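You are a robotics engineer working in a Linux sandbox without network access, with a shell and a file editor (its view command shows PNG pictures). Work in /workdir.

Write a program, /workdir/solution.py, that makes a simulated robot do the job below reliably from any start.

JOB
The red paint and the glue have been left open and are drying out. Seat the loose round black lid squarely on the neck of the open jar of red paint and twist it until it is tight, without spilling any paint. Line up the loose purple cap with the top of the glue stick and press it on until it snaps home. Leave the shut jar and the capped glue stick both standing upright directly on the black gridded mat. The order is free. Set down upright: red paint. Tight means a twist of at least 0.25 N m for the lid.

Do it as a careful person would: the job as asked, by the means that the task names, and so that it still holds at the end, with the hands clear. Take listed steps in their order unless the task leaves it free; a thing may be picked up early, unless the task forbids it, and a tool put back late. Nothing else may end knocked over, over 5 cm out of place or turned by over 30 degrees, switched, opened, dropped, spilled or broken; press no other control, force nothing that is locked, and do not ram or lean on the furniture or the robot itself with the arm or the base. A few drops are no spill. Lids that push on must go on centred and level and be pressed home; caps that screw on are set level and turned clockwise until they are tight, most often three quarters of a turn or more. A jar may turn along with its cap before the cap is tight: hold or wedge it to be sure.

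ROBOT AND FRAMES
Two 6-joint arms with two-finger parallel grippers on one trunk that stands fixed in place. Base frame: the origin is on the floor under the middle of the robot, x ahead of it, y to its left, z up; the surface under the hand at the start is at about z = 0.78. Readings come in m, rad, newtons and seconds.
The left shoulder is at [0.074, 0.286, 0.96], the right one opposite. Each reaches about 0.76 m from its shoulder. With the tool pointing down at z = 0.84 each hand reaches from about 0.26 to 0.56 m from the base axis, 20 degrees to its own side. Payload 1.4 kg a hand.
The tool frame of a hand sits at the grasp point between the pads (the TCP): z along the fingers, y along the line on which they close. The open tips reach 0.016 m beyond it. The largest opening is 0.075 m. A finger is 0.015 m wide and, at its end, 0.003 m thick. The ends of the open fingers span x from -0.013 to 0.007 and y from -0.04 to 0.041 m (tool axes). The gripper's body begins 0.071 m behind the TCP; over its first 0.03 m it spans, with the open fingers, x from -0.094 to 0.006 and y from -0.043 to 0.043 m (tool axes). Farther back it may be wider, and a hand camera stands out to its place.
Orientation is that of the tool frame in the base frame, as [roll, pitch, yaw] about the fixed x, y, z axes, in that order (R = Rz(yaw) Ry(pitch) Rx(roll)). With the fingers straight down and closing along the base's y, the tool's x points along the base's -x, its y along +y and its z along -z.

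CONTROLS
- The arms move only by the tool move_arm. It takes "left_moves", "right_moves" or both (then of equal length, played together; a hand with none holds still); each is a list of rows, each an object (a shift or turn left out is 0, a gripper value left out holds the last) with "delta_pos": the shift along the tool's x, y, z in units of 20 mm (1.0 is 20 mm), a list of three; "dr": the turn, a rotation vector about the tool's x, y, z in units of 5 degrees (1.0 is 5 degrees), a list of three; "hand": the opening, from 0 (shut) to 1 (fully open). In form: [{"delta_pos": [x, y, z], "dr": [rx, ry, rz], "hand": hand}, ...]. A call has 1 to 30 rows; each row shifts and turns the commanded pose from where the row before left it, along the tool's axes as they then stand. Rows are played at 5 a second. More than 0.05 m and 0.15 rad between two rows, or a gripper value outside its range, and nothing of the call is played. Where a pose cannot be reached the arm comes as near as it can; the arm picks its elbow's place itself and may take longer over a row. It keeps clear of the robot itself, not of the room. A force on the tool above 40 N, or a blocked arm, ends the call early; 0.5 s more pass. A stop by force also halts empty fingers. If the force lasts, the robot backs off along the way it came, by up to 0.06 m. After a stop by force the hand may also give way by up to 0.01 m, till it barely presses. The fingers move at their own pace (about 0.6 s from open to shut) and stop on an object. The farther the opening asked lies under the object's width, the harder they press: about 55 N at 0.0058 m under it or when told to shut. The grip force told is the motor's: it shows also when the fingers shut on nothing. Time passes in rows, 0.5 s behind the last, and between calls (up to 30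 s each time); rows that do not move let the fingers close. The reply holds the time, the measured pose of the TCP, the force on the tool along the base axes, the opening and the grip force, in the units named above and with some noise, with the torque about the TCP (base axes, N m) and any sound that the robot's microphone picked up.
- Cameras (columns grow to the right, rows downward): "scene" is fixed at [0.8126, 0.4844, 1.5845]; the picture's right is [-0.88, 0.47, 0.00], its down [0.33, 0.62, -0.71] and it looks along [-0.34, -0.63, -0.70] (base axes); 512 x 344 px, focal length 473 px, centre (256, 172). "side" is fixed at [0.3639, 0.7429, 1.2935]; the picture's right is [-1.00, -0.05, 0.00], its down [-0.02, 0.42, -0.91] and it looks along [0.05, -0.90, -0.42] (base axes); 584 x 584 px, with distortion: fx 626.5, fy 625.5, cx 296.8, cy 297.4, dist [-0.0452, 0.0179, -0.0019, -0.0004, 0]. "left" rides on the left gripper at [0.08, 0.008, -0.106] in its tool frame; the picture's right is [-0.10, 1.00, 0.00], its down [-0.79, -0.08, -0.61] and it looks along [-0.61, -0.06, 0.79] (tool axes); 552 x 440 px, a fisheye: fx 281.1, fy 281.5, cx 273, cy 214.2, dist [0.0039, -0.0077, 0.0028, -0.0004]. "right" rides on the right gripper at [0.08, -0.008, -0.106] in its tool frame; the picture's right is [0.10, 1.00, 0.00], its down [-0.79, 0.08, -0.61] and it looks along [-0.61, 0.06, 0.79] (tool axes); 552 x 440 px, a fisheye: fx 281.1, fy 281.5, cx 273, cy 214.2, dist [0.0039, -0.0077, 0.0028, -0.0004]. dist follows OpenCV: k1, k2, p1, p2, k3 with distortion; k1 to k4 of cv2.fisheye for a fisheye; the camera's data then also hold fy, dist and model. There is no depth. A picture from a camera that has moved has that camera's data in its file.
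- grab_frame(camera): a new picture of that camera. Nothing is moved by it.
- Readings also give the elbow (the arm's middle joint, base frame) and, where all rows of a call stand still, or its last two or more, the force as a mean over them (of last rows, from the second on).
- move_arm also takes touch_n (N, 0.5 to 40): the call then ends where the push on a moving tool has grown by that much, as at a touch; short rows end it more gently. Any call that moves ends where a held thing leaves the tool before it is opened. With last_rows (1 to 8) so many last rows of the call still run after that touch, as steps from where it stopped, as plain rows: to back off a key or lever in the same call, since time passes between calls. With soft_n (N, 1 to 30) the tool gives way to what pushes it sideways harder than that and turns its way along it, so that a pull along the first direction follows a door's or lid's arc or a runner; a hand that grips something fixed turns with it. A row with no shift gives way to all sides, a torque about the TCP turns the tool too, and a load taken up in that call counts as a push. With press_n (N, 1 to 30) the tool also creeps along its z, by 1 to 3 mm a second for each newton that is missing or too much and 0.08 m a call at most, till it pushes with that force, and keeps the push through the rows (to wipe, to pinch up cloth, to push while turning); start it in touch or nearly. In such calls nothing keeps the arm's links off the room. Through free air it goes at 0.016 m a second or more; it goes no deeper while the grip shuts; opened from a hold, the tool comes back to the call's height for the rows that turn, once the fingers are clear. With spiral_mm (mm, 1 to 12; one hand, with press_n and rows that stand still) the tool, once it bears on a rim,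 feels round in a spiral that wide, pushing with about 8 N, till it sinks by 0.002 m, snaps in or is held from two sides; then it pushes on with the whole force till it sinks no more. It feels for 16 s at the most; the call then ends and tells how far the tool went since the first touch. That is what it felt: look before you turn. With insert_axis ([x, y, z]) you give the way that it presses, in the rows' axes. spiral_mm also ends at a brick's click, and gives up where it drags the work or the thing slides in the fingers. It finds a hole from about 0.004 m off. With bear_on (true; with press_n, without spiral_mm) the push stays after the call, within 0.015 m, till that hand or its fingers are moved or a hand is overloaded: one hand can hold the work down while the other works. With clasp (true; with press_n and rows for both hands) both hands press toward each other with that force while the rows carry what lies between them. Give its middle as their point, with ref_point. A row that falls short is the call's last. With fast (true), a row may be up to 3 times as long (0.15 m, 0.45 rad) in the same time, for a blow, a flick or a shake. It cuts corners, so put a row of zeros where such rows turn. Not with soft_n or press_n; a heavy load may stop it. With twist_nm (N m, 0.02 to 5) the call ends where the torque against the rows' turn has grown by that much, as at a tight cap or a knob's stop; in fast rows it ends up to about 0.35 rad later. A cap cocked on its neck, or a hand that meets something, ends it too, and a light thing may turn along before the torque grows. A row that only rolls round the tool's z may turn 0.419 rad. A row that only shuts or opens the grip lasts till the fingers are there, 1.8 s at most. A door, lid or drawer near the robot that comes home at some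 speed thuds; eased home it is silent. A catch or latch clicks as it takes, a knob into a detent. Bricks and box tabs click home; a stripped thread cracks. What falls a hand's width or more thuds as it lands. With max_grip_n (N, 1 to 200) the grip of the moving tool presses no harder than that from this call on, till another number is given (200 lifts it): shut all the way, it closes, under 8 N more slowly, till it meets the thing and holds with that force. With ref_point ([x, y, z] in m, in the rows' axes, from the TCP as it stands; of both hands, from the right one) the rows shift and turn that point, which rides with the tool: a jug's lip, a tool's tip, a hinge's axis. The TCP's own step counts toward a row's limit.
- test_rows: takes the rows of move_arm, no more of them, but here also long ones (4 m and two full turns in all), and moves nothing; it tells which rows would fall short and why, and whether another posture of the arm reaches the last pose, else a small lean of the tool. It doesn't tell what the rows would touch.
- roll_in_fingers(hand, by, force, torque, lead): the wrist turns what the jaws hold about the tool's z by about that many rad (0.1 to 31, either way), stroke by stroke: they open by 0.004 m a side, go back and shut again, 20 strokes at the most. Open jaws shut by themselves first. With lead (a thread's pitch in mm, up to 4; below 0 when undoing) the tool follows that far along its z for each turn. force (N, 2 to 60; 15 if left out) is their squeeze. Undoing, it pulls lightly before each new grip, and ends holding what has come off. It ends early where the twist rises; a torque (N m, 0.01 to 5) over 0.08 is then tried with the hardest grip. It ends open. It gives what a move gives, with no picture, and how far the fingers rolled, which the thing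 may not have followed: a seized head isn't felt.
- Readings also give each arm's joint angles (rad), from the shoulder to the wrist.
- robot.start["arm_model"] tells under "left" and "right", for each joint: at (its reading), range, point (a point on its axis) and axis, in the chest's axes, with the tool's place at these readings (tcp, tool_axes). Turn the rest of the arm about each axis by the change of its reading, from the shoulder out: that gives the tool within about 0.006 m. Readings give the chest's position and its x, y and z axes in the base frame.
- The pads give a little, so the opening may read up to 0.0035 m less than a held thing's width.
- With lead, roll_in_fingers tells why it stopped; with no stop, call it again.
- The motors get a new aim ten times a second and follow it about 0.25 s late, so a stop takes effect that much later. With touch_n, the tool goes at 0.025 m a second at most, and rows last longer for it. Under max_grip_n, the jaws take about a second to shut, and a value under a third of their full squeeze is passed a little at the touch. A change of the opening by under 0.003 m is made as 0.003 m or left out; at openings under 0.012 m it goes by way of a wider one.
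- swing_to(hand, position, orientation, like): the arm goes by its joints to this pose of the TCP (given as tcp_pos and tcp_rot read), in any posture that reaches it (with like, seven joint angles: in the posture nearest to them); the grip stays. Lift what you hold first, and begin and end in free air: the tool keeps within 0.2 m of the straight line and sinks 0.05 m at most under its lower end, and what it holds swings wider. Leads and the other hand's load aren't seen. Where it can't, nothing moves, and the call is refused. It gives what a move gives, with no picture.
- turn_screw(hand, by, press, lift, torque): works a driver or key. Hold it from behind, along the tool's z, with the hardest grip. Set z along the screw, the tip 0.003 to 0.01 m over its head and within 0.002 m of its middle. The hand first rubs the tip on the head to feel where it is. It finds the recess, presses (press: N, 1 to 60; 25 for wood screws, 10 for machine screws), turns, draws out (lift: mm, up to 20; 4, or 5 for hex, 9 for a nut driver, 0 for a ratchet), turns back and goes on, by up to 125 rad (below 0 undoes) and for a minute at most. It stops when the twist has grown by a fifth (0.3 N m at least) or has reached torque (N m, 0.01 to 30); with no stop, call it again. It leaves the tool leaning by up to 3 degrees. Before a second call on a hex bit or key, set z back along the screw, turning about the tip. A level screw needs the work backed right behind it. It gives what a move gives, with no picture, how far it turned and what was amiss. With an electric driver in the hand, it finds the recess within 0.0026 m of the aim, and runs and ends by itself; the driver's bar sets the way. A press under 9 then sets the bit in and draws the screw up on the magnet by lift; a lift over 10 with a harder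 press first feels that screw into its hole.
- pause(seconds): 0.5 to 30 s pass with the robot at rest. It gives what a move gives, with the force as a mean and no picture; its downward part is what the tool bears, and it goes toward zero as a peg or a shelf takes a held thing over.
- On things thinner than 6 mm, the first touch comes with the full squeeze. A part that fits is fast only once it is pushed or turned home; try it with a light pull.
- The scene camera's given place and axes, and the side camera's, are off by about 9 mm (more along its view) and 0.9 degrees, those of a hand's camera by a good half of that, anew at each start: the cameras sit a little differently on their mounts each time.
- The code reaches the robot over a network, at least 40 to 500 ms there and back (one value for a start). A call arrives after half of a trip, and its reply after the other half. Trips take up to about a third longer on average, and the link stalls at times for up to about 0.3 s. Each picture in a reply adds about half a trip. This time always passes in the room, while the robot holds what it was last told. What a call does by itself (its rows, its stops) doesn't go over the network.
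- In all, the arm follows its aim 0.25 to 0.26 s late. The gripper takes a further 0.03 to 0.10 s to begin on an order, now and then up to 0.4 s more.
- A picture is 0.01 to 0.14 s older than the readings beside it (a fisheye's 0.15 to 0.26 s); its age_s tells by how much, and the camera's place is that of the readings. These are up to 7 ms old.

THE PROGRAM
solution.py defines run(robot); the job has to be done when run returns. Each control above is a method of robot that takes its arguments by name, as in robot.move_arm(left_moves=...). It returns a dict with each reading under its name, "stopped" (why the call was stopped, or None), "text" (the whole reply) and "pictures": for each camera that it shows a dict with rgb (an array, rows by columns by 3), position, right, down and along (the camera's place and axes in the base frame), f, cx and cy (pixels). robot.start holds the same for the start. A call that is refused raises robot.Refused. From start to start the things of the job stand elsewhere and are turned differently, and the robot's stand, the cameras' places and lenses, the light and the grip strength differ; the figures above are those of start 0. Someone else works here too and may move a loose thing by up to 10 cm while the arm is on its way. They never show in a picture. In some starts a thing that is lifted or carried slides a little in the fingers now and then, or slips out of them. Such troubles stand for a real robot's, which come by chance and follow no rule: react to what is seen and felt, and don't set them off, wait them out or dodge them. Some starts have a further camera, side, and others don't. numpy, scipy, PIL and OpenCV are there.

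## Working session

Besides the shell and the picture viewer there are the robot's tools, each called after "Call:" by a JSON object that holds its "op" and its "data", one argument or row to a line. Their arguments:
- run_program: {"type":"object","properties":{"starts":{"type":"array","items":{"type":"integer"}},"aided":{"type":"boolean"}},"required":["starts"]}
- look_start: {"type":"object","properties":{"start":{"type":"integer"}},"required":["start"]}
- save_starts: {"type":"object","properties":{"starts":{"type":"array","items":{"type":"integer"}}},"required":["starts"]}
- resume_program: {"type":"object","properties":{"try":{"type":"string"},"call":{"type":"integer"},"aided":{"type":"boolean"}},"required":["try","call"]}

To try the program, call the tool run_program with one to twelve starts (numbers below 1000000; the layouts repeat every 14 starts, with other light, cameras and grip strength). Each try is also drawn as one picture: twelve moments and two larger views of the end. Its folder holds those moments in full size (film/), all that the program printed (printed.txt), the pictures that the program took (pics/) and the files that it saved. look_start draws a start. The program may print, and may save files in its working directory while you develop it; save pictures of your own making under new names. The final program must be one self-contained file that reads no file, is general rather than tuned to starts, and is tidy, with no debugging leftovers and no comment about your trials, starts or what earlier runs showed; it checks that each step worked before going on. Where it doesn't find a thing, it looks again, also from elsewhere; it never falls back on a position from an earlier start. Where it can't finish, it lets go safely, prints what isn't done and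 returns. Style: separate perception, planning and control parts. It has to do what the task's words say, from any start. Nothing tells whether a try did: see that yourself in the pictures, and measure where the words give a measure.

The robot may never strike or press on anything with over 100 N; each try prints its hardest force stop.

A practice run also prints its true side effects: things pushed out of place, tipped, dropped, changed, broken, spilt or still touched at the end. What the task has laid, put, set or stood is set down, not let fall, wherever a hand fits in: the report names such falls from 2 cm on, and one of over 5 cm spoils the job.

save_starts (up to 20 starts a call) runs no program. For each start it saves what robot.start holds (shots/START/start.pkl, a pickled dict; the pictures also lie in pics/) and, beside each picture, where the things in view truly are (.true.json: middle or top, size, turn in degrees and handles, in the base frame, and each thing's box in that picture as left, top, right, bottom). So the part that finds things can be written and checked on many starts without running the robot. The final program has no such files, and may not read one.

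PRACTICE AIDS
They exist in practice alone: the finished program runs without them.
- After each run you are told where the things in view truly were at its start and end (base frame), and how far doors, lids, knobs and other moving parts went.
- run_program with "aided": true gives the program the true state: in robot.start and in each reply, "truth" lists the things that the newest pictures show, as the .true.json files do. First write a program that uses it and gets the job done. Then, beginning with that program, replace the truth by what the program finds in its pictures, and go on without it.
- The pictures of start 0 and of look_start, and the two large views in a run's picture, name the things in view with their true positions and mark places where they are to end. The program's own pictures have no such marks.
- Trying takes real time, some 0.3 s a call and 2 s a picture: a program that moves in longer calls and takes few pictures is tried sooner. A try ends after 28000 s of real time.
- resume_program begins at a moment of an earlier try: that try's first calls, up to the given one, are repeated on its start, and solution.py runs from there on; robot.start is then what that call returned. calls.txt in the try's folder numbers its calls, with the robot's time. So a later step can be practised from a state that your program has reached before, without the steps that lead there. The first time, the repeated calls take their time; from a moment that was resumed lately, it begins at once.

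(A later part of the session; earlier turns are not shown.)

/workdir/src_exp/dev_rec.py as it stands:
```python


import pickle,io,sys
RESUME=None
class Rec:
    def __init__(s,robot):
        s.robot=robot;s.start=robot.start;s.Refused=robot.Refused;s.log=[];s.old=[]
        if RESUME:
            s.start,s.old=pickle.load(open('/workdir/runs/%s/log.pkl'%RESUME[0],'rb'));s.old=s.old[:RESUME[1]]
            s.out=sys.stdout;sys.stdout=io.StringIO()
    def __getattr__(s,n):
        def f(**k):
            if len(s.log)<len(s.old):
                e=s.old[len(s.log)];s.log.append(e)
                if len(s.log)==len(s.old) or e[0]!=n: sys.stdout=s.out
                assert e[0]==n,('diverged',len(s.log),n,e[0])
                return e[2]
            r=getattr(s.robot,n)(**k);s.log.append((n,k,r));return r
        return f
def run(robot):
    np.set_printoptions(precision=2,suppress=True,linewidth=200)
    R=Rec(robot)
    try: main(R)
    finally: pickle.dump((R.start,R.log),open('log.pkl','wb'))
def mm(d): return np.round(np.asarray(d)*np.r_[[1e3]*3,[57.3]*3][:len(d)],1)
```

```bash
cd /workdir && sed -n 330,370p src/p1.py; cat src/p2.py src/p3.py
```

```text
    best = np.clip((score / (1 + (steps[4:-4] / reach) ** 2)).argmax(1), 1, score.shape[1] - 2)
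    a, b, c = (strength[index, best + k] for k in (-1, 0, 1))
    offset = steps[4:-4][best] + 0.25 * (a - c) / np.minimum(a - 2 * b + c, -1e-6)
    found = uv + normal * offset[:, None]
    good = (score[index, best] > 8) & (sample(picture.clear, found) > 0.99)
    return points[good], found[good], normal[good], len(uv)


def grid_lines():
    """Points on the mat's grid lines between the crossings, and the direction across each line."""
    points, across = [], []
    for f in (0.25, 0.5, 0.75):
        for i in range(-6, 7):
            points += [(i, j + f, 0) for j in range(-9, 9)]
            across += [(1, 0, 0)] * 18
        for j in range(-9, 10):
            points += [(i + f, j, 0) for i in range(-6, 6)]
            across += [(0, 1, 0)] * 12
    return np.array(points) * GRID_PITCH, np.array(across, float)


GRID_POINTS, GRID_ACROSS = grid_lines()


def ridges(picture):
    """How much each pixel looks like a thin bright line on a dark ground."""
    fine = cv2.GaussianBlur(picture.gray, (0, 0), 0.8)
    dark = cv2.erode(fine, np.ones((7, 7))) < 120
    return (fine - cv2.GaussianBlur(picture.gray, (0, 0), 2.5)) * dark * picture.clear


def match_grid(picture, ridge, T, mat, share):
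    """Find the grid lines within a share of their pitch of where camera pose T and mat pose mat put them."""
    points, across = apply(mat, GRID_POINTS), GRID_ACROSS @ mat[:3, :3].T
    uv = picture.project(points, T)
    tangent = unit(picture.project(points + 1e-3 * np.cross(UP, across), T) - uv)
    normal = np.c_[-tangent[:, 1], tangent[:, 0]]
    pitch = np.abs(((picture.project(points + 1e-3 * across, T) - uv) * normal).sum(1)) * GRID_PITCH * 1e3
    keep = (pitch > 5) & (sample(picture.clear, uv) > 0.99)
    points, uv, normal, reach = points[keep], uv[keep], normal[keep], np.maximum(pitch[keep] * share, 1.5)
    steps = np.linspace(-1, 1, 17)


# ---------------------------------------------------------------- arm model

JOINTS = [0, 1, 3, 4, 5, 6]     # of the seven angles read, the third is fixed


def tool_axes(azimuth, tilt):
    """Fingers down and closing level, leaning by tilt so that they point toward the azimuth."""
    return rot([0, 0, azimuth]) @ rot([0, -tilt, 0]) @ np.diag([-1.0, 1.0, -1.0])


class Kinematics:
    """The arm as its motors read it: a yaw, three pitches, a yaw and a roll."""

    def __init__(self, start, hand):
        model, chest = start["arm_model"][hand], np.array(start["chest position"])
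        self.home, self.limits = np.array(model["at"])[JOINTS], np.array(model["range"])[JOINTS]
        self.axes, self.points = unit(np.array(model["axis"])[JOINTS]), np.array(model["point"])[JOINTS] + chest
        self.home_tool = pose(orthonormal(np.array(model["tool_axes"]).T), np.array(model["tcp"]) + chest)
        self.square = np.array([0, 0, 1.5, 0, np.pi / 2, 0])
        self.square_chain = _, axes, points = self.chain(self.square)
        along = np.linalg.lstsq(np.c_[axes[4], -axes[5]], points[5] - points[4], rcond=None)[0]
        self.square_wrist = points[4] + axes[4] * along[0]

    def chain(self, q):
        """The tool's pose, and each joint's axis and a point on it."""
        R, p, axes, points = np.eye(3), np.zeros(3), [], []
        for axis, point, angle in zip(self.axes, self.points, q - self.home):
            axes.append(R @ axis)
            points.append(R @ point + p)
            R = R @ rot(axis * angle)
            p = points[-1] - R @ point
        return pose(R, p) @ self.home_tool, np.array(axes), np.array(points)

    def tool(self, q):
        return self.chain(q)[0]

    def joints(self, T):
        """The joint angles for tool pose T with the elbow up, or None beyond the arm's length."""
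        tool, axes, points = self.square_chain
        motion = T @ inv(tool)
        wrist = apply(motion, self.square_wrist) - points[0]
        yaw = np.arctan2(wrist[1], wrist[0])
        back = rot([0, 0, -yaw])
        R, wrist = back @ motion[:3, :3], back @ wrist + points[0]

        def flat(v):
            return complex(v[0], -v[2])

        def angle(axis, a, b):
            return np.arctan2(axis @ cross(a, b), a @ b)

        pitch = np.angle(flat(cross(axes[3], R @ axes[5]) * (cross(axes[3], axes[5]) @ axes[4])) / flat(axes[4]))
        span = flat(wrist - points[1]) - flat(self.square_wrist - points[3]) * np.exp(1j * pitch)
        upper, fore = flat(points[2] - points[1]), flat(points[3] - points[2])
        cosine = (abs(span) ** 2 - abs(upper) ** 2 - abs(fore) ** 2) / (2 * abs(upper) * abs(fore))
        if abs(cosine) > 1:
            return None
        elbow = np.arccos(cosine) - np.angle(fore / upper)
        shoulder = np.angle(span / (upper + fore * np.exp(1j * elbow)))
        R = rot([0, -pitch, 0]) @ R
        swing = angle(axes[4], axes[5], R @ axes[5])
        roll = angle(axes[5], axes[4], rot(-swing * axes[4]) @ R @ axes[4])
        bend = np.angle(np.exp(1j * (pitch - shoulder - elbow)))
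        return self.square + [yaw * np.sign(axes[0][2]), shoulder, elbow, bend, swing, roll]

    def margin(self, q):
        """How far the joints are from their limits, in rad."""
        return -1.0 if q is None else min((q - self.limits[:, 0]).min(), (self.limits[:, 1] - q).min())

    def weight_torques(self, q):
        """Roughly, what the arm's own weight puts on its three pitch joints."""
        tool, axes, p = self.chain(q)
        centres = np.array([(p[1] + p[2]) / 2, (p[2] + p[3]) / 2, p[3], p[5], (p[5] + tool[:3, 3]) / 2])
        weights = 9.81 * np.array([1.4, 1.0, 0.4, 0.4, 0.7])
        return np.array([axes[j] @ cross(UP, weights[j - 1:] @ (centres[j - 1:] - p[j])) for j in (1, 2, 3)])


class Calibration:
    """Where a hand and its camera truly are for given joint readings, learned from the mat's grid.

    The state holds the joints' zero errors, the arm's shift and lean against the mat, the camera's turn on the hand,
    the joints' sag under load, and a last part for what the newest picture showed beyond all that."""

    ZERO, STAND, TURN, SAG, LOCAL = slice(0, 6), slice(6, 12), slice(12, 15), slice(15, 18), slice(18, 24)
    SPREAD = np.r_[0.01, 0.02, 0.025, 0.04, 0.03, 0.04, 0.02, 0.02, 0.005, 0.004, 0.012, 1e-4, [0.006] * 3,
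                   0.001, 0.002, 0.004, [0.0007] * 3, [0.003] * 3]
    PLAY = np.array([2.4, 0.4, 0.2, 0.2, 1.0, 0.3]) * 1e-3      # half of each gear's backlash, rad

    def __init__(self, kinematics, mount):
        self.kinematics, self.mount = kinematics, mount
        self.x, self.P = np.zeros(24), np.diag(self.SPREAD ** 2)
        self.slack, self.last_seen = np.zeros((2, 6))

    def moved(self, change):
        """Keep track of which flank each gear lies on."""
        self.slack = np.clip(self.slack + change, -self.PLAY, self.PLAY)

    def bend(self, q, x):
        """How far each joint truly stands from its reading."""
        return x[self.ZERO] - self.slack + np.r_[0, x[self.SAG] * self.kinematics.weight_torques(q), 0, 0]

    def stand(self, x):
        shoulder = pose(np.eye(3), self.kinematics.points[0])
        return nudged(shoulder, x[self.STAND]) @ inv(shoulder)

    def tool(self, q, x=None):
        x = self.x if x is None else x
        return nudged(self.stand(x) @ self.kinematics.tool(q + self.bend(q, x)), x[self.LOCAL])

    def camera(self, q, x=None):
        x = self.x if x is None else x
        return self.tool(q, x) @ pose(rot(x[self.TURN]), 0) @ self.mount

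    def joints(self, T):
        """The readings at which the tool truly has pose T, or None."""
        true = self.kinematics.joints(inv(self.stand(self.x)) @ nudged(T, -self.x[self.LOCAL]))
        return None if true is None else true - self.bend(true - self.x[self.ZERO], self.x)

    def sensitivity(self, q):
        camera = self.camera(q)
        return jacobian(lambda d: difference(self.camera(q, self.x + d), camera), len(self.x))[1]

    def observe(self, picture, q, mat):
        """Learn from the grid in a picture taken at readings q, and give the picture its true pose."""
        kept = np.ones(len(self.x))
        kept[self.LOCAL], self.last_seen = 0.7 * np.exp(-np.abs(q - self.last_seen).max() / 0.5), q
        self.x, self.P = kept * self.x, np.outer(kept, kept) * self.P + np.diag((1 - kept ** 2) * self.SPREAD ** 2)
        picture.T, S = self.camera(q), self.sensitivity(q)
        found = pose_from_grid(picture, mat, S @ self.P @ S.T)
        if found is not None:
            T, H = found
            before, prior = self.x.copy(), np.linalg.inv(self.P)
            for _ in range(3):
                S = self.sensitivity(q)
                self.P = np.linalg.inv(prior + S.T @ H @ S)
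                self.x = self.x + self.P @ (S.T @ H @ difference(T, self.camera(q)) + prior @ (before - self.x))
        picture.T, picture.locked, picture.doubt = self.camera(q), found is not None, S @ self.P @ S.T


# ---------------------------------------------------------------- planning

GRIP = np.array([0.002, 0.0, 0.007])      # the point between the pads that takes a thing, in the tool frame
WIDEST = 0.075
RAISED = np.array([0.0, 0.25, 1.3, 1.45, np.pi / 2, 0.0])
MIDDLE = np.array([0.36, 0.0, TABLE_Z])   # where both hands reach with ease
HOLD_TILT, HOLD_HEIGHT = np.radians(-40), 0.023
TURN_TILT, TURN_FROM, TURN_TO, TURN_OPENING = np.radians(61), np.radians(14), np.radians(-22), 0.06
TOUCH = 100.0                             # the cost of a way on which something would be touched

Transfer = collections.namedtuple("Transfer", "arm tilt pick foot put")
Edge = collections.namedtuple("Edge", "height play")    # where a top may be caught, and how far off it still gets past
JAR_RIM, GLUE_TOP, STICK_NECK = Edge(JAR.height, 0.001), Edge(STICK.height, 0.0013), Edge(0.0715, 0.0005)


def grasp_pose(point, azimuth, tilt):
    R = tool_axes(azimuth, tilt)
    return pose(R, point - R @ GRIP)


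def clear_tilt(tilt, point):
    """The nearest tilt at which a hand that grips at this point keeps its body and camera off the table."""
    height = point[2] - TABLE_Z
    return np.clip(tilt, -0.48 - 9 * height, 0.72 + 7 * height)


def raised(T, height):
    return pose(T[:3, :3], T[:3, 3] + UP * height)


def stand_off(T):
    """The pose from which the hand goes in to a grasp."""
    return raised(T @ pose(np.eye(3), [0, 0, -0.035]), 0.015)


def turned(T, centre, angle):
    """T turned about the upright through centre."""
    return pose(rot(UP * angle), centre) @ pose(np.eye(3), -centre) @ T


def between_pads(grasp):
    """A round thing's pose in the tool frame once the closing pads have centred it and set it parallel to themselves."""
    axis = grasp[:3, 2]
    return pose(rot(cross(axis, unit(axis * [1, 0, 1]))) @ grasp[:3, :3], grasp[:3, 3] * [1, 0, 1])


def over_point(arm, point, turn):
    """Joint readings with the hand as upright as it gets at this point, turned by so much from straight out; or None."""
    azimuth = np.arctan2(*(point - arm.kinematics.points[0])[1::-1]) + turn
    for tilt in np.radians(np.arange(0, 60, 4)):
        q = arm.calibration.joints(grasp_pose(point, azimuth, tilt))
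        if arm.kinematics.margin(q) > 0.1 and q[2] > 0.8:
            return q
    return None


def opening_for(thing):
    return min(WIDEST, thing.width + 0.022)


@functools.cache
def hand_balls(gap_mm):
    """Balls (x, y, z, radius) that cover the fingers, the gripper and the camera, in the tool frame."""
    rows = [(9, 2, 2, 4), (2, -6, 2, 5), (-8, -11, 1, 6), (-20, -16, -1, 8), (-33, -27, -2, 9), (-49, -52, -4, 11),
            (-66, -84, -5, 12)]
    balls = [(x, side * (gap_mm / 2 + r), z, r) for z, first, last, r in rows for side in (-1, 1)
             for x in np.linspace(first, last, 1 + int((last - first) / (1.1 * r)))]
    balls += [(x, y, -82, 13) for x in np.linspace(-83, -5, 5) for y in (-32, -11, 11, 32)]
    balls += [(-44, 0, z, 33) for z in range(-105, -200, -22)]
    balls += [(x, 0, -120, 8) for x in range(-10, 70, 13)] + [(86, 0, -116, 20)]
    return np.array(balls) / 1000


def body_balls(arm, q, gap, T=None):
    """Balls that cover the hand, the wrist and the forearm, in the base frame."""
    tool, axes, points = arm.kinematics.chain(q)
    T = arm.calibration.tool(q) if T is None else T
    wrist = points[5] + axes[5] * ((points[4] - points[5]) @ axes[5])
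    motor = wrist + 0.07 * axes[4] * np.sign(axes[4] @ (wrist - points[3]))
    links = apply(T @ inv(tool), np.vstack([motor, wrist, np.linspace(points[3], points[2], 7)]))
    hand = hand_balls(round(gap * 1000))
    return np.vstack([np.c_[apply(T, hand[:, :3]), hand[:, 3]], np.c_[links, np.full(len(links), 0.047)]])


def thing_balls(shape, T):
    """Small balls along a thing's rims and round its middle."""
    ring = np.array([(np.cos(a), np.sin(a), 0) for a in np.arange(10) * np.pi / 5]) * (shape.radius - 0.003)
    return np.c_[apply(T, np.vstack([ring + UP * z for z in np.linspace(0.003, shape.height - 0.003, 3)])), np.full(30, 0.003)]


def between(a, b):
    """The least distance between two sets of balls."""
    return (cdist(a[:, :3], b[:, :3]) - a[:, 3:] - b[:, 3]).min()


def shortfall(value, wanted):
    return max(0.0, 1 - value / wanted) ** 2


class Planner:
    """Chooses arms, grasps, places and ways that keep the hands clear of the table and of all that is on it."""

    def __init__(self, scene, arms):
        self.scene, self.arms = scene, arms

    def crowding(self, balls, but=()):
        """A cost for how near these balls come to anything; infinite where they would touch a known thing."""
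        ground, low = self.scene.ground, balls[:, 2] - balls[:, 3]
        above = low - ground.height(balls)
        room = min(((shape.distance(T, balls[:, :3]) - balls[:, 3]).min() for shape, T in self.scene.known(but)), default=1)
        if above.min() < 0 or room < 0.002:
            return np.inf
        clutter = np.hypot(ground.room(balls), np.maximum(balls[:, 2] - TABLE_Z - ground.CLUTTER_HEIGHT, 0)) - balls[:, 3]
        return (6 * shortfall(room, 0.03) + 2 * shortfall(max(clutter.min(), -0.005), 0.015)
                + 2 * shortfall(above[balls[:, 3] > 0.01].min(initial=1), 0.015))

    def cost(self, arm, poses, gap, but=()):
        """The cost of the worst of these tool poses; infinite where one is out of reach or blocked."""
        worst = 0.0
        for T in poses:
            q = arm.calibration.joints(T)
            margin = arm.kinematics.margin(q)
            if margin < 0.08 or q[2] < 0.65:
                return np.inf
            strain = 2 * shortfall(margin, 0.3) + 3 * shortfall(q[2] - 0.65, 0.45)
            worst = max(worst, strain + self.crowding(body_balls(arm, q, gap, T), but))
        return worst

    def azimuth(self, arm, point, tilt, gap, but, sweep=0.0):
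        """The cost of the best direction from which to grasp at a point and turn by sweep either way, and that direction."""
        radial = np.arctan2(*(point - arm.kinematics.points[0])[1::-1])
        best = (np.inf, radial)
        for offset in sorted(np.radians(np.arange(-75, 76, 15)), key=abs):
            if 0.5 * offset ** 2 < best[0]:
                poses = [grasp_pose(point, radial + offset + turn, tilt) for turn in np.unique(np.linspace(-sweep, sweep, 5))]
                poses += [stand_off(poses[-1]), raised(poses[-1], 0.025)]
                best = min(best, (0.5 * offset ** 2 + self.cost(arm, poses, gap, but), radial + offset))
        return best

    def grips(self, thing):
        """Ways to take a thing: the cost, the arm, its azimuth and tilt, and the tilt at which the thing is then upright."""
        point, gap = thing.point(thing.grip_height), opening_for(thing)
        heading = np.arctan2(thing.pose[1, 2], thing.pose[0, 2])
        for arm in self.arms:
            if arm.load is thing:
                yield 0.0, arm, None, None, arm.tilt
            elif thing.lying and not thing.held:
                for azimuth, way in ((heading, 1), (heading + np.pi, -1)):
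                    for tilt in -way * np.radians(np.arange(15, 46, 6)):
                        T = grasp_pose(point, azimuth, tilt)
                        yield self.cost(arm, [T, stand_off(T), raised(T, 0.025)], gap, [thing]), arm, azimuth, tilt, tilt + way * np.pi / 2
            elif not thing.held:
                for tilt in np.radians(np.arange(8, 60, 6)):
                    cost, azimuth = self.azimuth(arm, point, tilt, gap, self.scene.stack(thing))
                    yield cost + 2 * tilt ** 2, arm, azimuth, tilt, tilt

    def transfer(self, thing, feet, base=None, sweep=0.0):
        """How best to take a thing to one of these places for its foot, perhaps on a base; None if there is no way."""
        best = (np.inf, None)
        for pick_cost, arm, pick, tilt, upright in sorted(self.grips(thing), key=lambda grip: grip[0]):
            for extra, foot in feet:
                point = foot + UP * thing.grip_height
                put_tilt = clear_tilt(upright, point)
                cost = pick_cost + extra + 3 * abs(upright - put_tilt)
                if cost < best[0] and abs(upright - put_tilt) < 0.4 * thing.shape.topple:
                    put_cost, put = self.azimuth(arm, point, put_tilt, opening_for(thing), [thing, base], sweep)
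                    if cost + put_cost < best[0]:
                        best = (cost + put_cost, Transfer(arm, tilt, pick, foot, put))
        return best[1]

    def free_places(self, thing, on_mat, near, count=8):
        """The best few places to stand a thing, on the mat or on the table, each with its cost."""
        ground = self.scene.ground
        places = ground.cells[::2, ::2].reshape(-1, 3)
        inset = (ground.inset(places) if on_mat else -ground.inset(places)) - thing.shape.radius
        room = ground.room(places) - thing.shape.radius
        for shape, T in self.scene.known([thing]):
            room = np.minimum(room, shape.distance(T, places) - thing.shape.radius - 0.02)
        reach = np.min([np.linalg.norm(places[:, :2] - arm.kinematics.points[0, :2], axis=1) for arm in self.arms], 0)
        cost = (5 * np.maximum(1 - room / 0.05, 0) ** 2 + 5 * np.linalg.norm(places[:, :2] - near[:2], axis=1)
                + 10 * np.maximum(reach - 0.5, 0))
        cost[(inset < 0.036) | (room < 0.005) | (places[:, 0] < 0.32)] = np.inf
        found = []
        while len(found) < count and np.isfinite(cost.min()):
            found.append((cost.min(), places[cost.argmin()]))
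            cost[np.linalg.norm(places - found[-1][1], axis=1) < 0.035] = np.inf
        return found

    def two_hands(self, jar, foot):
        """The cost of the best way for one hand to hold the jar at this place while the other turns its lid, and that way."""
        best = (np.inf, None)
        for holder, turner in (self.arms, self.arms[::-1]):
            for azimuth in holder.side * np.radians(np.arange(40, 101, 10)):
                hold = grasp_pose(foot + UP * HOLD_HEIGHT, azimuth, HOLD_TILT)
                turns = [grasp_pose(foot + UP * jar.grip_height, azimuth + a, TURN_TILT) for a in (TURN_TO, 0, TURN_FROM)]
                cost = (self.cost(holder, [hold, stand_off(hold)], WIDEST, [jar])
                        + self.cost(turner, turns + [stand_off(turns[0]), stand_off(turns[2])], TURN_OPENING, [jar]))
                if cost < best[0]:
                    best = (cost, (holder, turner, azimuth))
        return best

    def path_cost(self, arm, path, gap, load=None):
        """How crowded the worst point of this joint path is, the other arm included; TOUCH and more if it is blocked."""
        other = next(a for a in self.arms if a is not arm)
        obstacle, costs = body_balls(other, other.q, other.gap), []
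        for q in path:
            T = arm.calibration.tool(q)
            balls = body_balls(arm, q, gap, T)
            if load is not None:
                balls = np.vstack([balls, thing_balls(load.shape, T @ arm.grasp)])
            apart = between(balls, obstacle)
            costs.append(np.inf if apart < 0 else self.crowding(balls, [load]) + 6 * shortfall(apart, 0.03))
        return min(max(costs), TOUCH) + 3 * np.isinf(costs).sum()

    def route(self, arm, goal, gap):
        """The cost of the best way for an empty hand, drawn up as far as the things in between need, and its joint waypoints."""
        best = (np.inf, None)
        for first, last in ((0, 0), (0.3, 0), (0, 0.3), (0.3, 0.3), (0.6, 0.3), (0.3, 0.6), (0.6, 0.6), (1, 1)):
            lifted = [q + part * (RAISED - q) * [0, 1, 1, 1, 1, 1] for q, part in ((arm.q, first), (goal, last)) if part]
            corners = [arm.q] + lifted + [goal]
            path = np.concatenate([np.linspace(a, b, 2 + int(np.abs(b - a).max() / 0.04))[1:] for a, b in zip(corners, corners[1:])])
            cost = 0.2 * (first + last)
            if cost < best[0]:
                cost += self.path_cost(arm, path, gap)
                best = (cost, corners[1:]) if cost < best[0] else best
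        return best

    def carry_way(self, arm, goal):
        """Tool poses through which to bring the held thing to tool pose goal, level and as low as is clear."""
        start, best = arm.tool, (TOUCH, None)
        top = max(start[2, 3], goal[2, 3])
        aside = np.cross(UP, unit(goal[:3, 3] - start[:3, 3]))
        for extra in (0, 0.02, 0.045, 0.08):
            ends = [raised(T, top + extra - T[2, 3]) for T in (start, goal)]
            for detour in (0, 0.05, -0.05, 0.1, -0.1):
                cost = 25 * extra + 4 * abs(detour)
                if cost >= best[0]:
                    continue
                middle = [nudged(ends[0], difference(ends[1], ends[0]) / 2 + np.r_[aside * detour, 0, 0, 0])] if detour else []
                corners = [start, ends[0]] + middle + [ends[1], goal]
                path = [arm.calibration.joints(T) for a, b in zip(corners, corners[1:]) for T in line(a, b, 0.02)]
                if all(arm.kinematics.margin(q) > 0.03 for q in path):
                    cost += self.path_cost(arm, path, arm.gap, arm.load)
                    best = (cost, corners[1:]) if cost < best[0] else best
        return best[1]


class Aim:
    """Where to hold a top over its base, given how unsure the eye is and where the top has been caught so far."""

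    STEP = 0.0002

    def __init__(self, aside, tilt, play):
        self.axes, self.play = level_axes(aside)[:2], play
        self.offsets = np.stack(np.indices((51, 51)) - 25, -1) * self.STEP
        self.doubt = np.array([0.0006 + 0.0007 * np.tan(min(abs(tilt), 1)), 0.0004]) + 0.3 * play
        self.still_open, self.too_low = np.ones((51, 51)), []

    def caught_at(self, offset, play):
        self.still_open *= 1 - 0.85 * np.exp(-(np.linalg.norm(self.offsets - self.axes @ offset, axis=-1) / (1.3 * play)) ** 2)

    def best(self):
        """A top that rests lower than its edge allows was misjudged along the line of sight, so as much too far ahead."""
        middle = np.array([np.mean(self.too_low or 0), 0])
        belief = (1 + (((self.offsets - middle) / self.doubt) ** 2).sum(-1) / 4) ** -3 * self.still_open
        chance = cv2.GaussianBlur(belief, (0, 0), self.play / self.STEP)
        return self.offsets[np.unravel_index(chance.argmax(), chance.shape)] @ self.axes


def line(start, end, step):
    """Poses from start to end that set out and arrive gently, no more than step apart."""
    move = difference(end, start)
    count = 2 + int(1.5 * max(np.linalg.norm(move[:3]) / step, np.linalg.norm(move[3:]) / (5 * step)))
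    return [nudged(start, move * part) for part in (1 - np.cos(np.linspace(0, np.pi, count + 1)[1:])) / 2]
```

```bash
cd /workdir && cat src/p4.py; cat src/dev_rec.py
```

```text
# ---------------------------------------------------------------- control

class Setback(Exception):
    """A step did not go as planned."""


class Arm:
    """One arm, moved to true poses and seen through its own camera."""

    STIFFNESS = np.array([80.0, 80, 80, 10, 10, 10])    # N m per rad
    TRAIL = np.array([3, 8, 7, 5, 4, 4]) * 1e-3         # how far each joint stays behind its command, rad

    def __init__(self, robot, hand):
        self.robot, self.hand = robot, hand
        self.side = 1 if hand == "left" else -1
        self.kinematics = Kinematics(robot.start, hand)
        self.read_pose(robot.start)
        self.command = self.q.copy()
        self.load = self.grasp = None       # the thing held, and its pose in the tool frame
        self.picture, self.mount_known, self.heard_snap = None, False, False
        self.finger_pictures = [Picture(robot.start["pictures"][hand])]
        self.calibration = Calibration(self.kinematics, inv(self.reading) @ self.finger_pictures[0].T)

    def take_in(self, reply):
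        before = self.q
        self.read_pose(reply)
        self.calibration.moved(self.q - before)
        self.heard_snap |= "snap" in reply["text"]

    def read_pose(self, reply):
        self.reply = reply
        self.reading = pose(Rotation.from_euler("xyz", self.read("tcp_rot")).as_matrix(), self.read("tcp_pos"))
        self.q = self.kinematics.joints(self.reading)
        if self.q is None:
            self.q = self.read("joint angles")[JOINTS]
        self.gap = float(self.read("finger_gap"))

    def read(self, name):
        return np.array(self.reply[f"{self.hand}_{name}"])

    @property
    def tool(self):
        return self.calibration.tool(self.q)

    @property
    def aside(self):
        """The line along which the fingers close."""
        return self.tool[:3, 1]

    @property
    def load_pose(self):
        return self.tool @ self.grasp

    @property
    def tilt(self):
        """The tilt of the hand at which the held thing is upright."""
        return np.arctan2(-self.grasp[0, 2], -self.grasp[2, 2])

    @property
    def load_gone(self):
        return self.load is not None and self.gap < self.load.width - 0.008

    def grab(self):
        return Picture(self.robot.grab_frame(camera=self.hand)["pictures"][self.hand])

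    def find_mount(self):
        """Try, with one more picture of the open fingers, to learn how the camera sits on the hand."""
        self.finger_pictures.append(self.grab())
        mount = mount_from_fingertips(self.finger_pictures, self.calibration.mount, self.gap)
        if mount is not None:
            self.calibration.mount, self.mount_known = mount, True

    def look(self, mat):
        self.picture = picture = self.grab()
        hide_gripper(picture, self.calibration.mount, self.gap, 3)
        self.calibration.observe(picture, self.q, mat)
        return picture

    def rows_to(self, command, last):
        """The rows that take the commanded pose from that of the last joint command to that of this one."""
        step = inv(self.kinematics.tool(last)) @ self.kinematics.tool(command)
        shift, turn = step[:3, 3], rotvec(step[:3, :3])
        if np.linalg.norm(shift) > 0.045 or np.linalg.norm(turn) > 0.14:
            return self.rows_to((last + command) / 2, last) + self.rows_to(command, (last + command) / 2)
        return [(command, {"delta_pos": (shift / 0.02).tolist(), "dr": (np.degrees(turn) / 5).tolist()})]

    def play(self, commands, opening=None):
        """Send these joint commands, one a row."""
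        steps = [step for pair in zip(commands, [self.command] + commands) for step in self.rows_to(*pair)]
        fingers = {} if opening is None else {"hand": opening / WIDEST}
        for first in range(0, len(steps), 30):
            rows = [{**row, **fingers} for _, row in steps[first:first + 30]]
            try:
                self.take_in(self.robot.move_arm(**{self.hand + "_moves": rows}))
            except self.robot.Refused as refusal:
                raise Setback(f"the {self.hand} arm refused a move: {refusal}")
            self.command = steps[first + len(rows) - 1][0]
            if self.reply["stopped"] or "out of reach" in self.reply["text"]:
                self.command = self.q.copy()
                raise Setback(f"the {self.hand} arm stopped: {self.reply['stopped'] or 'out of reach'}")
            if self.load_gone:
                raise Setback(f"the {self.load.name} slipped out of the fingers")

    def follow(self, path, opening=None, still=1):
        """Move through these joint readings, leading each joint by what it trails."""
        if any(self.kinematics.margin(q) < 0 for q in path):
            raise Setback(f"the {self.hand} arm cannot reach that far")
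        path = np.array([self.q] + list(path))
        lead = self.TRAIL * np.tanh((path[1:] - path[np.maximum(np.arange(len(path) - 1) - 2, 0)]) / 0.004)
        commands = list(path[1:] + lead)
        self.play(commands + commands[-1:] * still, opening)

    def travel(self, corners, opening=None):
        """Go through these joint waypoints, turning all joints evenly."""
        path = [self.q]
        for goal in corners:
            tools = [self.kinematics.tool(q) for q in np.linspace(path[-1], goal, 9)]
            moves = np.array([difference(a, b) for a, b in zip(tools[1:], tools)])
            length = 8 * max(np.linalg.norm(moves[:, :3], axis=1).max(), np.linalg.norm(moves[:, 3:], axis=1).max() / 4)
            parts = (1 - np.cos(np.linspace(0, np.pi, 3 + int(length / 0.019))[1:])) / 2
            path += list(path[-1] + (goal - path[-1]) * parts[:, None])
        self.follow(path[1:], opening, still=2)

    def glide(self, *corners, step=0.015, opening=None):
        """Go through these tool poses along straight lines."""
        poses = [T for a, b in zip((self.tool,) + corners, corners) for T in line(a, b, step)]
        self.follow([self.calibration.joints(T) for T in poses], opening)

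    def settle(self, T, tolerance):
        """Creep up on pose T, the last bit with the light wrist joints alone. Returns what is left, in m."""
        for _ in range(7):
            miss, goal = difference(T, self.tool), self.calibration.joints(T)
            near = np.linalg.norm(miss[:2]) < 0.0025 and abs(miss[2]) < 0.0022 and np.linalg.norm(miss[3:]) < 0.02
            push = self.command - self.q
            if goal is None or np.abs(push).max() > 0.05 or (near and np.linalg.norm(miss[:2]) < tolerance):
                break
            wanted = goal - self.q
            if near:
                weight = np.array([1, 1, 0.25])
                rates = self.twist_rates(self.q, T[:3, 3])[:3, 3:5]
                wanted = np.r_[0, 0, 0, np.linalg.lstsq(rates * weight[:, None], miss[:3] * weight, rcond=None)[0], 0]
            way = np.sign(wanted) * (np.abs(wanted) > (0.0006 if near else 0.002))
            push = np.where(way, way * np.maximum(way * push, 0.7 * self.TRAIL) + 0.55 * wanted, 0.6 * push)
            self.play([self.q + push] * 3)
        return np.linalg.norm(difference(T, self.tool)[:3])

    def relax(self):
        """Take all push off the hand."""
        self.play([(self.command + self.q) / 2, self.q, self.q])

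    def set_fingers(self, opening):
        self.play([(self.command + self.q) / 2] * 3, opening)

    def twist_rates(self, q, point):
        """How a point on the tool moves and turns with each joint."""
        _, axes, points = self.kinematics.chain(q)
        correction = self.calibration.tool(q) @ inv(self.kinematics.tool(q))
        axes, points = axes @ correction[:3, :3].T, apply(correction, points)
        return np.vstack([np.cross(axes, point - points).T, axes.T])

    def loaded(self, q, point, force, torque=0.0):
        """The command with which the soft joints, held at q, push the point down and twist it clockwise."""
        return q + self.twist_rates(q, point).T @ [0, 0, -force, 0, 0, -torque] / self.STIFFNESS

    def bear(self, force, rows=4):
        """Push the held thing straight down with this force."""
        goal = self.loaded(self.q, self.load_pose[:3, 3], force)
        self.play(list(np.linspace(self.command, goal, rows + 1)[1:]) + [goal] * 2)

    def twist_felt(self, centre):
        """The torque on the hand about the upright through centre."""
        return self.read("moment")[2] + cross(self.tool[:3, 3] - centre, self.read("ft_force"))[2]

    def carrying(self, foot, azimuth):
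        """The tool pose that stands the held thing with its foot at this point, as upright as the hand's bulk allows."""
        R, lean = tool_axes(azimuth, self.tilt), self.tilt - clear_tilt(self.tilt, foot + UP * self.load.grip_height)
        R = rot(cross(R @ self.grasp[:3, 2], UP)) @ R @ rot([0, lean, 0])
        return pose(R, foot + UP * self.load.shape.radius * abs(lean) - R @ self.grasp[:3, 3])


import pickle,io,sys,time,traceback
RESUME=None
DROP=["cap","glue stick","lid","paint jar"]
class Rec:
    def __init__(s,robot):
        s.robot=robot;s.start=robot.start;s.Refused=robot.Refused;s.log=[];s.old=[]
        if RESUME:
            s.start,s.old=pickle.load(open('/workdir/runs/%s/log.pkl'%RESUME[0],'rb'));s.old=s.old[:RESUME[1]]
    def __getattr__(s,n):
        def f(**k):
            if len(s.log)<len(s.old):
                e=s.old[len(s.log)];s.log.append(e)
                assert e[0]==n,('diverged',len(s.log),n,e[0])
                return e[2]
            if _D.get('row') and n=='move_arm':
                i,h=_D.pop('row');list(k.values())[0][i]['hand']=h
            r=getattr(s.robot,n)(**k);s.log.append((n,k,r))
            x=[l for l in r['text'].split('\n') if l and not l.startswith(('t:','left','right','chest','stops so far'))]
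            if n!='grab_frame' and (x or r.get('stopped')): print('   !!',len(s.log),n,r.get('stopped'),x)
            return r
        return f
def mm(d): return ' '.join('%.1f'%v for v in np.asarray(d)*np.r_[[1e3]*3,[57.3]*3][:len(d)]).join('[]')
_R=[None];_C=[];_G=[None]
_TN={'paint jar':'brick red paint jar','glue stick':'glue stick','lid':'lid','cap':'glue stick cap'}
_H={'paint jar':.029,'glue stick':.0398,'lid':.0064,'cap':.0128}
def _short(v):
    if isinstance(v,Thing): return v.name
    if isinstance(v,Arm): return v.hand
    if isinstance(v,Picture): return ''
    if isinstance(v,float): return '%.3f'%v
    if isinstance(v,np.ndarray): return str(np.round(v[:3,3] if v.ndim==2 else v,3))
    if isinstance(v,list): return '<%d>'%len(v)
    if isinstance(v,tuple): return '('+' '.join(_short(x) for x in v[:6])+')'
    return str(v)
def _wrap(cls,name,after=False):
    f=getattr(cls,name)
    def g(s,*a,**k):
        if not after: print('>',len(_R[0].log),name,*map(_short,a))
        t=time.process_time();r=f(s,*a,**k)
        if after: print('  =',len(_R[0].log),name,_short(r),'%.1fs'%(time.process_time()-t))
        return r
    setattr(cls,name,g)
for _n in 'calibrate find reach take release move lay_down cap_glue seat_lid run_down tighten set_down bring clear_hands put_back make_space inspect stand_up'.split():
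    if hasattr(Job,_n): _wrap(Job,_n)
_wrap(Planner,'transfer',True);_wrap(Job,'twist',True);_wrap(Scene,'top_shows',True);_wrap(Job,'push_cap',True)
_fp,_ag=fit_pose,agreement
def confirm(picture,shape,guess,others,*a,_c=confirm):
    global fit_pose,agreement
    v=[]
    def fit_pose(*a,**k): r=_fp(*a,**k);v.extend(r[1:3]);return r
    def agreement(*a,**k): r=_ag(*a,**k);v.extend(r);return r
    T=_c(picture,shape,guess,others,*a);fit_pose,agreement=_fp,_ag
    _C.append((shape,T is not None,v[-4:],guess,T));return T
def pose_from_grid(picture,mat,doubt,_f=pose_from_grid):
    r=_f(picture,mat,doubt);d=None if r is None else difference(r[0],picture.T)
    _G[0]='nolock' if r is None else 'lock %.1f/%.1f'%(1e3*np.linalg.norm(d[:3]),57.3*np.linalg.norm(d[3:]));return r
_S=['']
def slid_to(*a,_f=slid_to):
    global fit_pose
    v=[]
    def fit_pose(*a,**k): r=_fp(*a,**k);v.append(r);return r
    T=_f(*a);fit_pose=_fp;_S[0]='%d>%d/%d%s'%(v[0][1],v[1][1],v[2][1],'' if T is None else ' SLIP %s'%mm(difference(T,a[2])));return T
def _look(s,arm,_f=Job.look):
    del _C[:];t0=time.process_time();shown=_f(s,arm);R=_R[0]
    th={t['name']:t for t in R.log[-1][2].get('truth',[])};m=[t for t in R.start.get('truth',[]) if t['name']=='glass craft mat'];o=[]
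    for t in s.scene.things:
        c=[c for c in _C if c[0] is t.shape and c[2][3]>.1]
        if not c and not t.lost and not t.held: continue
        x=t.name.split()[-1]+('*' if t.held else '')+('?' if t.lost else '')
        for k in c[:1]+sorted([k for k in c[1:] if k[1]],key=lambda k:-k[4].support)[:2]: x+=' %s%s%d/%.0f/%.0f/%.0f'%('+' if k[1] else '-','L' if abs(k[3][2,2])<.3 else '',k[2][0],k[2][1]*100,k[2][2]*100,k[2][3]*100)
        if t.held: x+=' '+_S[0]
        if (t in shown or t.held) and m and _TN[t.name] in th:
            tr=th[_TN[t.name]];e=apply(inv(s.scene.mat),t.point(_H[t.name]))-(np.array(tr['centre'])-np.r_[m[0].get('centre',m[0].get('top'))[:2],MAT_Z])
            x+=' e%s'%mm(e)+(' t%.0f/%s'%(np.degrees(np.arccos(t.pose[2,2])),tr.get('tilt')) if t.pose[2,2]<.9995 or tr.get('tilt') else '')
        o.append(x)
    print('  look',len(R.log),arm.hand[0],_G[0],'|',' | '.join(o))
    return shown
Job.look=_look
def _bear(s,force,*a,_f=Arm.bear):
    _f(s,force,*a);print('  bear',len(_R[0].log),force,'z %.1f'%((s.load_pose[2,3]-TABLE_Z)*1e3),s.read('ft_force'),'gap %.1f'%(s.gap*1e3))
Arm.bear=_bear
def _settle(s,T,tol,_f=Arm.settle):
    n=len(_R[0].log);b=mm(difference(T,s.tool)[:3]);r=_f(s,T,tol);print('  settle',len(_R[0].log)-n,b,'->',mm(difference(T,s.tool)));return r
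Arm.settle=_settle
def _lo(s,arm,base,edge,offset,az,_f=Job.lower_onto):
    _f(s,arm,base,edge,offset,az);A=level_axes(arm.aside)
    print('  lower',len(_R[0].log),arm.load.name,'tilt %.0f edge %.1f aim'%(np.degrees(arm.tilt),edge.height*1e3),mm(A@offset),'got',mm(A@(arm.load_pose[:3,3]-base.point(edge.height))))
Job.lower_onto=_lo
def _fm(s,_f=Arm.find_mount):
    b=s.calibration.mount;_f(s);print('  mount',s.hand,s.mount_known,mm(difference(s.calibration.mount,b)))
Arm.find_mount=_fm
_D={}
def _bring(s,arm,*a,_f=Job.bring):
    if arm.load.name in _D['todo']: _D['todo'].remove(arm.load.name);_D['armed']=True
    _f(s,arm,*a)
Job.bring=_bring
def _play(s,commands,opening=None,_f=Arm.play):
    if not _D.pop('armed',False): return _f(s,commands,opening)
    k=int(_D['rng'].integers(2,max(3,min(len(commands)-2,26))));_D['row']=(k,min(1,(s.gap+.01)/.075));print('INJECT',s.load.name,k,len(commands))
    _f(s,commands[:k+4]);_f(s,[s.command]*4,0.0)
Arm.play=_play
def run(robot,_f=run):
    _D.update(todo=list(DROP),rng=np.random.default_rng(int(robot.start['pictures']['scene']['rgb'][::7,::7].sum())))
    np.set_printoptions(precision=2,suppress=True,linewidth=200)
    fake=type(robot).__name__=='Fake';real=sys.stdout
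    if not fake: sys.stdout=open('dev.txt','w')
    R=_R[0]=Rec(robot)
    try: _f(R)
    except Exception: print(traceback.format_exc()[-1500:]);print('CRASH',traceback.format_exc()[-300:],file=real)
    finally:
        print('END',len(R.log))
        if not fake:
            pickle.dump((R.start,R.log),open('log.pkl','wb'));sys.stdout.close();sys.stdout=real
            for l in open('dev.txt'):
                if l.startswith(('Setback','Not','Done','INJECT')): print(l.strip()[:110])
```

```bash
cd /workdir && sed -n 1,250p src/p5.py
```

```text
# ---------------------------------------------------------------- the job

CARRY_HEIGHT = 0.022
RUN_DOWN_PUSH, RUN_DOWN_SWEEP, RUN_DOWN_TURN = 28.0, np.radians(38), np.radians(300)
TWIST_AIM, TWIST_ENOUGH = 0.5, 0.38     # N m; well over what counts as tight, as the joints' friction blurs the reading


class Handling:
    """Looking for things, taking them and setting them down. Each action checks its outcome and raises Setback."""

    def __init__(self, arms, scene):
        self.arms, self.scene, self.planner = arms, scene, Planner(scene, arms)

    def go(self, arm, goal, opening=WIDEST):
        """Bring an empty hand to these joint readings by a clear way."""
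        cost, way = (TOUCH, None) if arm.kinematics.margin(goal) < 0 else self.planner.route(arm, goal, max(opening, arm.gap))
        if cost >= TOUCH:
            raise Setback(f"the {arm.hand} hand has no clear way")
        arm.travel(way, opening)

    def park(self, arm):
        rest = RAISED - [0.4, 0, 0, 0, 0, 0]
        if np.abs(arm.q - rest).max() > 0.1:
            arm.travel(self.planner.route(arm, rest, arm.gap)[1])

    def make_room_for(self, arm):
        self.park(next(other for other in self.arms if other is not arm))

    def look(self, arm):
        """Take a picture, and learn from it where the loose things are and how the held one sits. Returns those shown."""
        picture = arm.look(self.scene.mat)
        if arm.load:
            arm.load.pose = arm.load_pose
        shown = self.scene.update(picture)
        if arm.load:
            T = slid_to(picture, arm.load.shape, arm.load_pose, arm.aside, self.scene.known([arm.load]))
            if T is not None:
                arm.load.pose, arm.grasp = T, inv(arm.tool) @ T
        return shown

    def view(self, arm, x, y, height, turn):
        """Look from above this point of the table. Returns the things shown."""
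        q = over_point(arm, np.array([x, y, TABLE_Z + height]), turn)
        if q is None:
            return []
        self.make_room_for(arm)
        self.go(arm, q)
        return self.look(arm)

    def view_of(self, thing):
        """Look, with the nearer hand, at where the thing was last seen."""
        x, y, _ = thing.point(0)
        return self.view(self.arms[int(y < 0)], np.clip(x - 0.06, 0.27, 0.52), y, 0.16, 0)

    def calibrate(self):
        """Show each hand's camera the mat's grid from several sides."""
        edge, middle = self.scene.mat[0, 3] - MAT_HALF[0], self.scene.mat[1, 3]
        for arm in self.arms:
            for ahead, aside, height, turn in ((0.05, 0.13, 0.125, 0), (0.02, 0.03, 0.115, 0.4), (-0.04, 0.15, 0.12, -0.3),
                                               (-0.14, 0.1, 0.16, 0)):
                self.view(arm, edge + ahead, middle + arm.side * aside, height, arm.side * turn)

    def find(self, *things):
        """Look from one place after another until none of these things is lost."""
        for thing in things:
            if thing.lost and thing.pose is not None:
                self.view_of(thing)
        for arm in self.arms:
            for x, y, turn in ((0.33, 0.1, 0), (0.26, 0.05, 0.5), (0.45, 0.1, 0.3), (0.45, 0.3, -0.3), (0.3, 0.3, 0)):
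                if any(thing.lost for thing in things):
                    self.view(arm, x, arm.side * y, 0.16, arm.side * turn)
        for thing in things:
            if thing.lost:
                raise Setback(f"the {thing.name} is nowhere to be seen")

    def expect(self, arm, thing, leeway):
        """Look again at a thing that should be within leeway of where it was last seen."""
        before = thing.point(thing.grip_height)
        if thing not in self.look(arm):
            self.scene.lose(thing)
        if thing.lost or np.linalg.norm(thing.point(thing.grip_height) - before) > leeway:
            raise Setback(f"the {thing.name} is not where it was")

    def reach(self, arm, thing, height, azimuth, tilt, opening):
        """Bring the open fingers round a standing thing, steering by the hand's camera."""
        def aim():
            return grasp_pose(thing.point(height), azimuth, tilt)

        self.go(arm, arm.calibration.joints(stand_off(aim())), opening)
        self.expect(arm, thing, 0.018)
        if np.isinf(self.planner.crowding(body_balls(arm, arm.q, opening, aim()), self.scene.stack(thing))):
            raise Setback(f"something is in the way at the {thing.name}")
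        arm.glide(raised(aim(), 0.003), step=0.008)
        self.centre_on(arm, thing, height, azimuth, tilt)

    def centre_on(self, arm, thing, height, azimuth, tilt):
        self.expect(arm, thing, 0.009)
        if arm.settle(grasp_pose(thing.point(height), azimuth, tilt), 0.001) > 0.005:
            raise Setback(f"the {arm.hand} hand does not get round the {thing.name}")

    def close_on(self, arm, thing, width):
        arm.set_fingers(0.0)
        if not -0.005 < arm.gap - width < 0.003:
            raise Setback(f"the {arm.hand} fingers did not close on the {thing.name}")

    def take(self, arm, thing):
        self.close_on(arm, thing, thing.width)
        grasp = between_pads(inv(arm.tool) @ thing.pose)
        picture = arm.look(self.scene.mat)
        thing.pose = gripped_at(picture, thing.shape, arm.tool @ grasp, arm.aside, self.scene.known([thing]))
        arm.load, arm.grasp, thing.held, thing.strayed = thing, inv(arm.tool) @ thing.pose, True, False

    def release(self, arm):
        thing, arm.load = arm.load, None
        thing.pose, thing.held, thing.seen_from = arm.load_pose, False, np.inf
        arm.set_fingers(opening_for(thing))

    def withdraw(self, arm):
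        arm.glide(stand_off(arm.tool), step=0.01)

    def grip(self, thing, plan):
        self.make_room_for(plan.arm)
        self.reach(plan.arm, thing, thing.grip_height, plan.pick, plan.tilt, opening_for(thing))
        self.take(plan.arm, thing)

    def pick(self, thing, plan):
        self.grip(thing, plan)
        plan.arm.glide(raised(plan.arm.tool, CARRY_HEIGHT), step=0.008)
        self.look(plan.arm)

    def bring(self, arm, foot, azimuth):
        way = self.planner.carry_way(arm, arm.carrying(foot, azimuth))
        if way is None:
            raise Setback(f"there is no clear way for the {arm.load.name}")
        arm.glide(*way)

    def set_down(self, arm, foot, azimuth):
        """Lower the held thing onto the ground at this point, let go and see that it stands."""
        thing = arm.load
        self.look(arm)
        T = arm.carrying(foot, azimuth)
        if self.planner.path_cost(arm, [arm.calibration.joints(raised(T, 0.009))], opening_for(thing), thing) >= TOUCH:
            raise Setback(f"the place for the {thing.name} is taken")
        arm.glide(raised(T, 0.005), step=0.005)
        arm.glide(raised(T, -0.003), step=0.002)
        if arm.load_pose[2, 3] > foot[2] + 0.002:
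            arm.bear(3)
        self.release(arm)
        thing.pose = self.scene.standing(thing.point(0))
        self.withdraw(arm)
        self.expect(arm, thing, 0.015)

    def move(self, thing, places):
        """Stand a thing, held already or not, at the best of these places."""
        plan = self.planner.transfer(thing, places)
        if plan is None:
            raise Setback(f"no hand can move the {thing.name}")
        thing.times_moved += 1
        if not thing.held:
            self.pick(thing, plan)
            plan = self.planner.transfer(thing, places) or plan
        self.bring(plan.arm, np.r_[plan.foot[:2], TABLE_Z + CARRY_HEIGHT], plan.put)
        self.set_down(plan.arm, plan.foot, plan.put)

    def make_space(self, *wanted):
        """Move one thing that is out of easy reach, or hems in a wanted one, to a roomy place."""
        def distance(a, b):
            return np.linalg.norm((a.point(0) - b.point(0))[:2])

        near = [t for t in self.scene.things if t not in wanted and not t.lost and any(distance(t, w) < 0.12 for w in wanted)]
        far_first = sorted(wanted, key=lambda t: -np.linalg.norm(t.point(0) - MIDDLE))
        for thing in sorted(near + far_first, key=lambda t: t.times_moved):
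            places = [(cost, foot) for cost, foot in self.planner.free_places(thing, False, MIDDLE, 14)
                      if np.linalg.norm(foot - thing.point(0)) > 0.05]
            if self.planner.transfer(thing, places) is not None:
                return self.move(thing, places)

    def put_back(self, arm):
        """Get rid of the held thing without letting it fall."""
        thing, foot = arm.load, arm.load_pose[:3, 3]
        if foot[2] < self.scene.ground.height(foot) + 0.005:
            return self.release(arm)
        arm.glide(raised(arm.tool, 0.018 if foot[2] > TABLE_Z + 0.04 else 0.003), step=0.005)
        self.look(arm)
        self.move(thing, self.planner.free_places(thing, False, foot, 14) + self.planner.free_places(thing, True, foot))

    def lay_down(self, arm):
        """Lower the held thing, right where it is, onto whatever is under it and let go."""
        thing = arm.load
        with contextlib.suppress(Setback):
            for _ in range(25):
                aim = arm.calibration.tool(arm.command)
                lower = arm.calibration.joints(raised(aim, -0.006))
                if lower is None or aim[2, 3] < arm.tool[2, 3] - 0.012:
                    break
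                arm.play([lower] * 2)
            arm.relax()
        self.release(arm)
        self.scene.lose(thing)

    def clear_hands(self, with_care):
        """Whatever was going on, end with both hands empty and out of the way."""
        for arm in self.arms:
            if arm.load_gone:
                thing, arm.load = arm.load, None
                thing.pose, thing.held = self.scene.standing(arm.tool[:3, 3]), False
                self.scene.lose(thing)
        for arm in sorted(self.arms, key=lambda a: -a.tool[2, 3]):
            arm.relax()
            if arm.load:
                self.put_back(arm) if with_care else self.lay_down(arm)
            if arm.tool[2, 3] < TABLE_Z + 0.12:
                arm.set_fingers(min(WIDEST, arm.gap + 0.012))
                arm.glide(stand_off(arm.tool), step=0.01)
        for arm in self.arms:
            self.park(arm)


class Job(Handling):
    """The steps of the job, and the order in which they are taken and taken up again."""

    def __init__(self, arms, scene):
        super().__init__(arms, scene)
        self.full_pushes, self.run_down_turn, self.tight = 0, 0.0, False

    def plan_mating(self, top, base, seat):
        self.find(base, top)
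        plan = self.planner.transfer(top, [(0, base.point(seat))], base)
        if plan is None:
            self.make_space(top, base)
            raise Setback(f"no hand could bring the {top.name} to the {base.name}")
        return plan

    def lower_onto(self, arm, base, edge, offset, azimuth):
        """Hold the top level just over this edge of its base, this far off the middle, and lower it gently."""
        def over():
            return arm.carrying(base.point(edge.height) + offset + UP * 0.0038, azimuth)

        arm.glide(over(), step=0.004)
        self.expect(arm, base, 0.008)
        if arm.settle(over(), 0.0003) > 0.003:
            arm.settle(over(), 0.0003)
        arm.glide(raised(arm.tool, -self.depth_left(arm, base, base.shape.height - 0.009)), step=0.002)

    @staticmethod
    def depth_left(arm, base, height):
        """How far the held top's rim is over this height on its base."""
        return arm.load_pose[2, 3] - base.point(height)[2]
```

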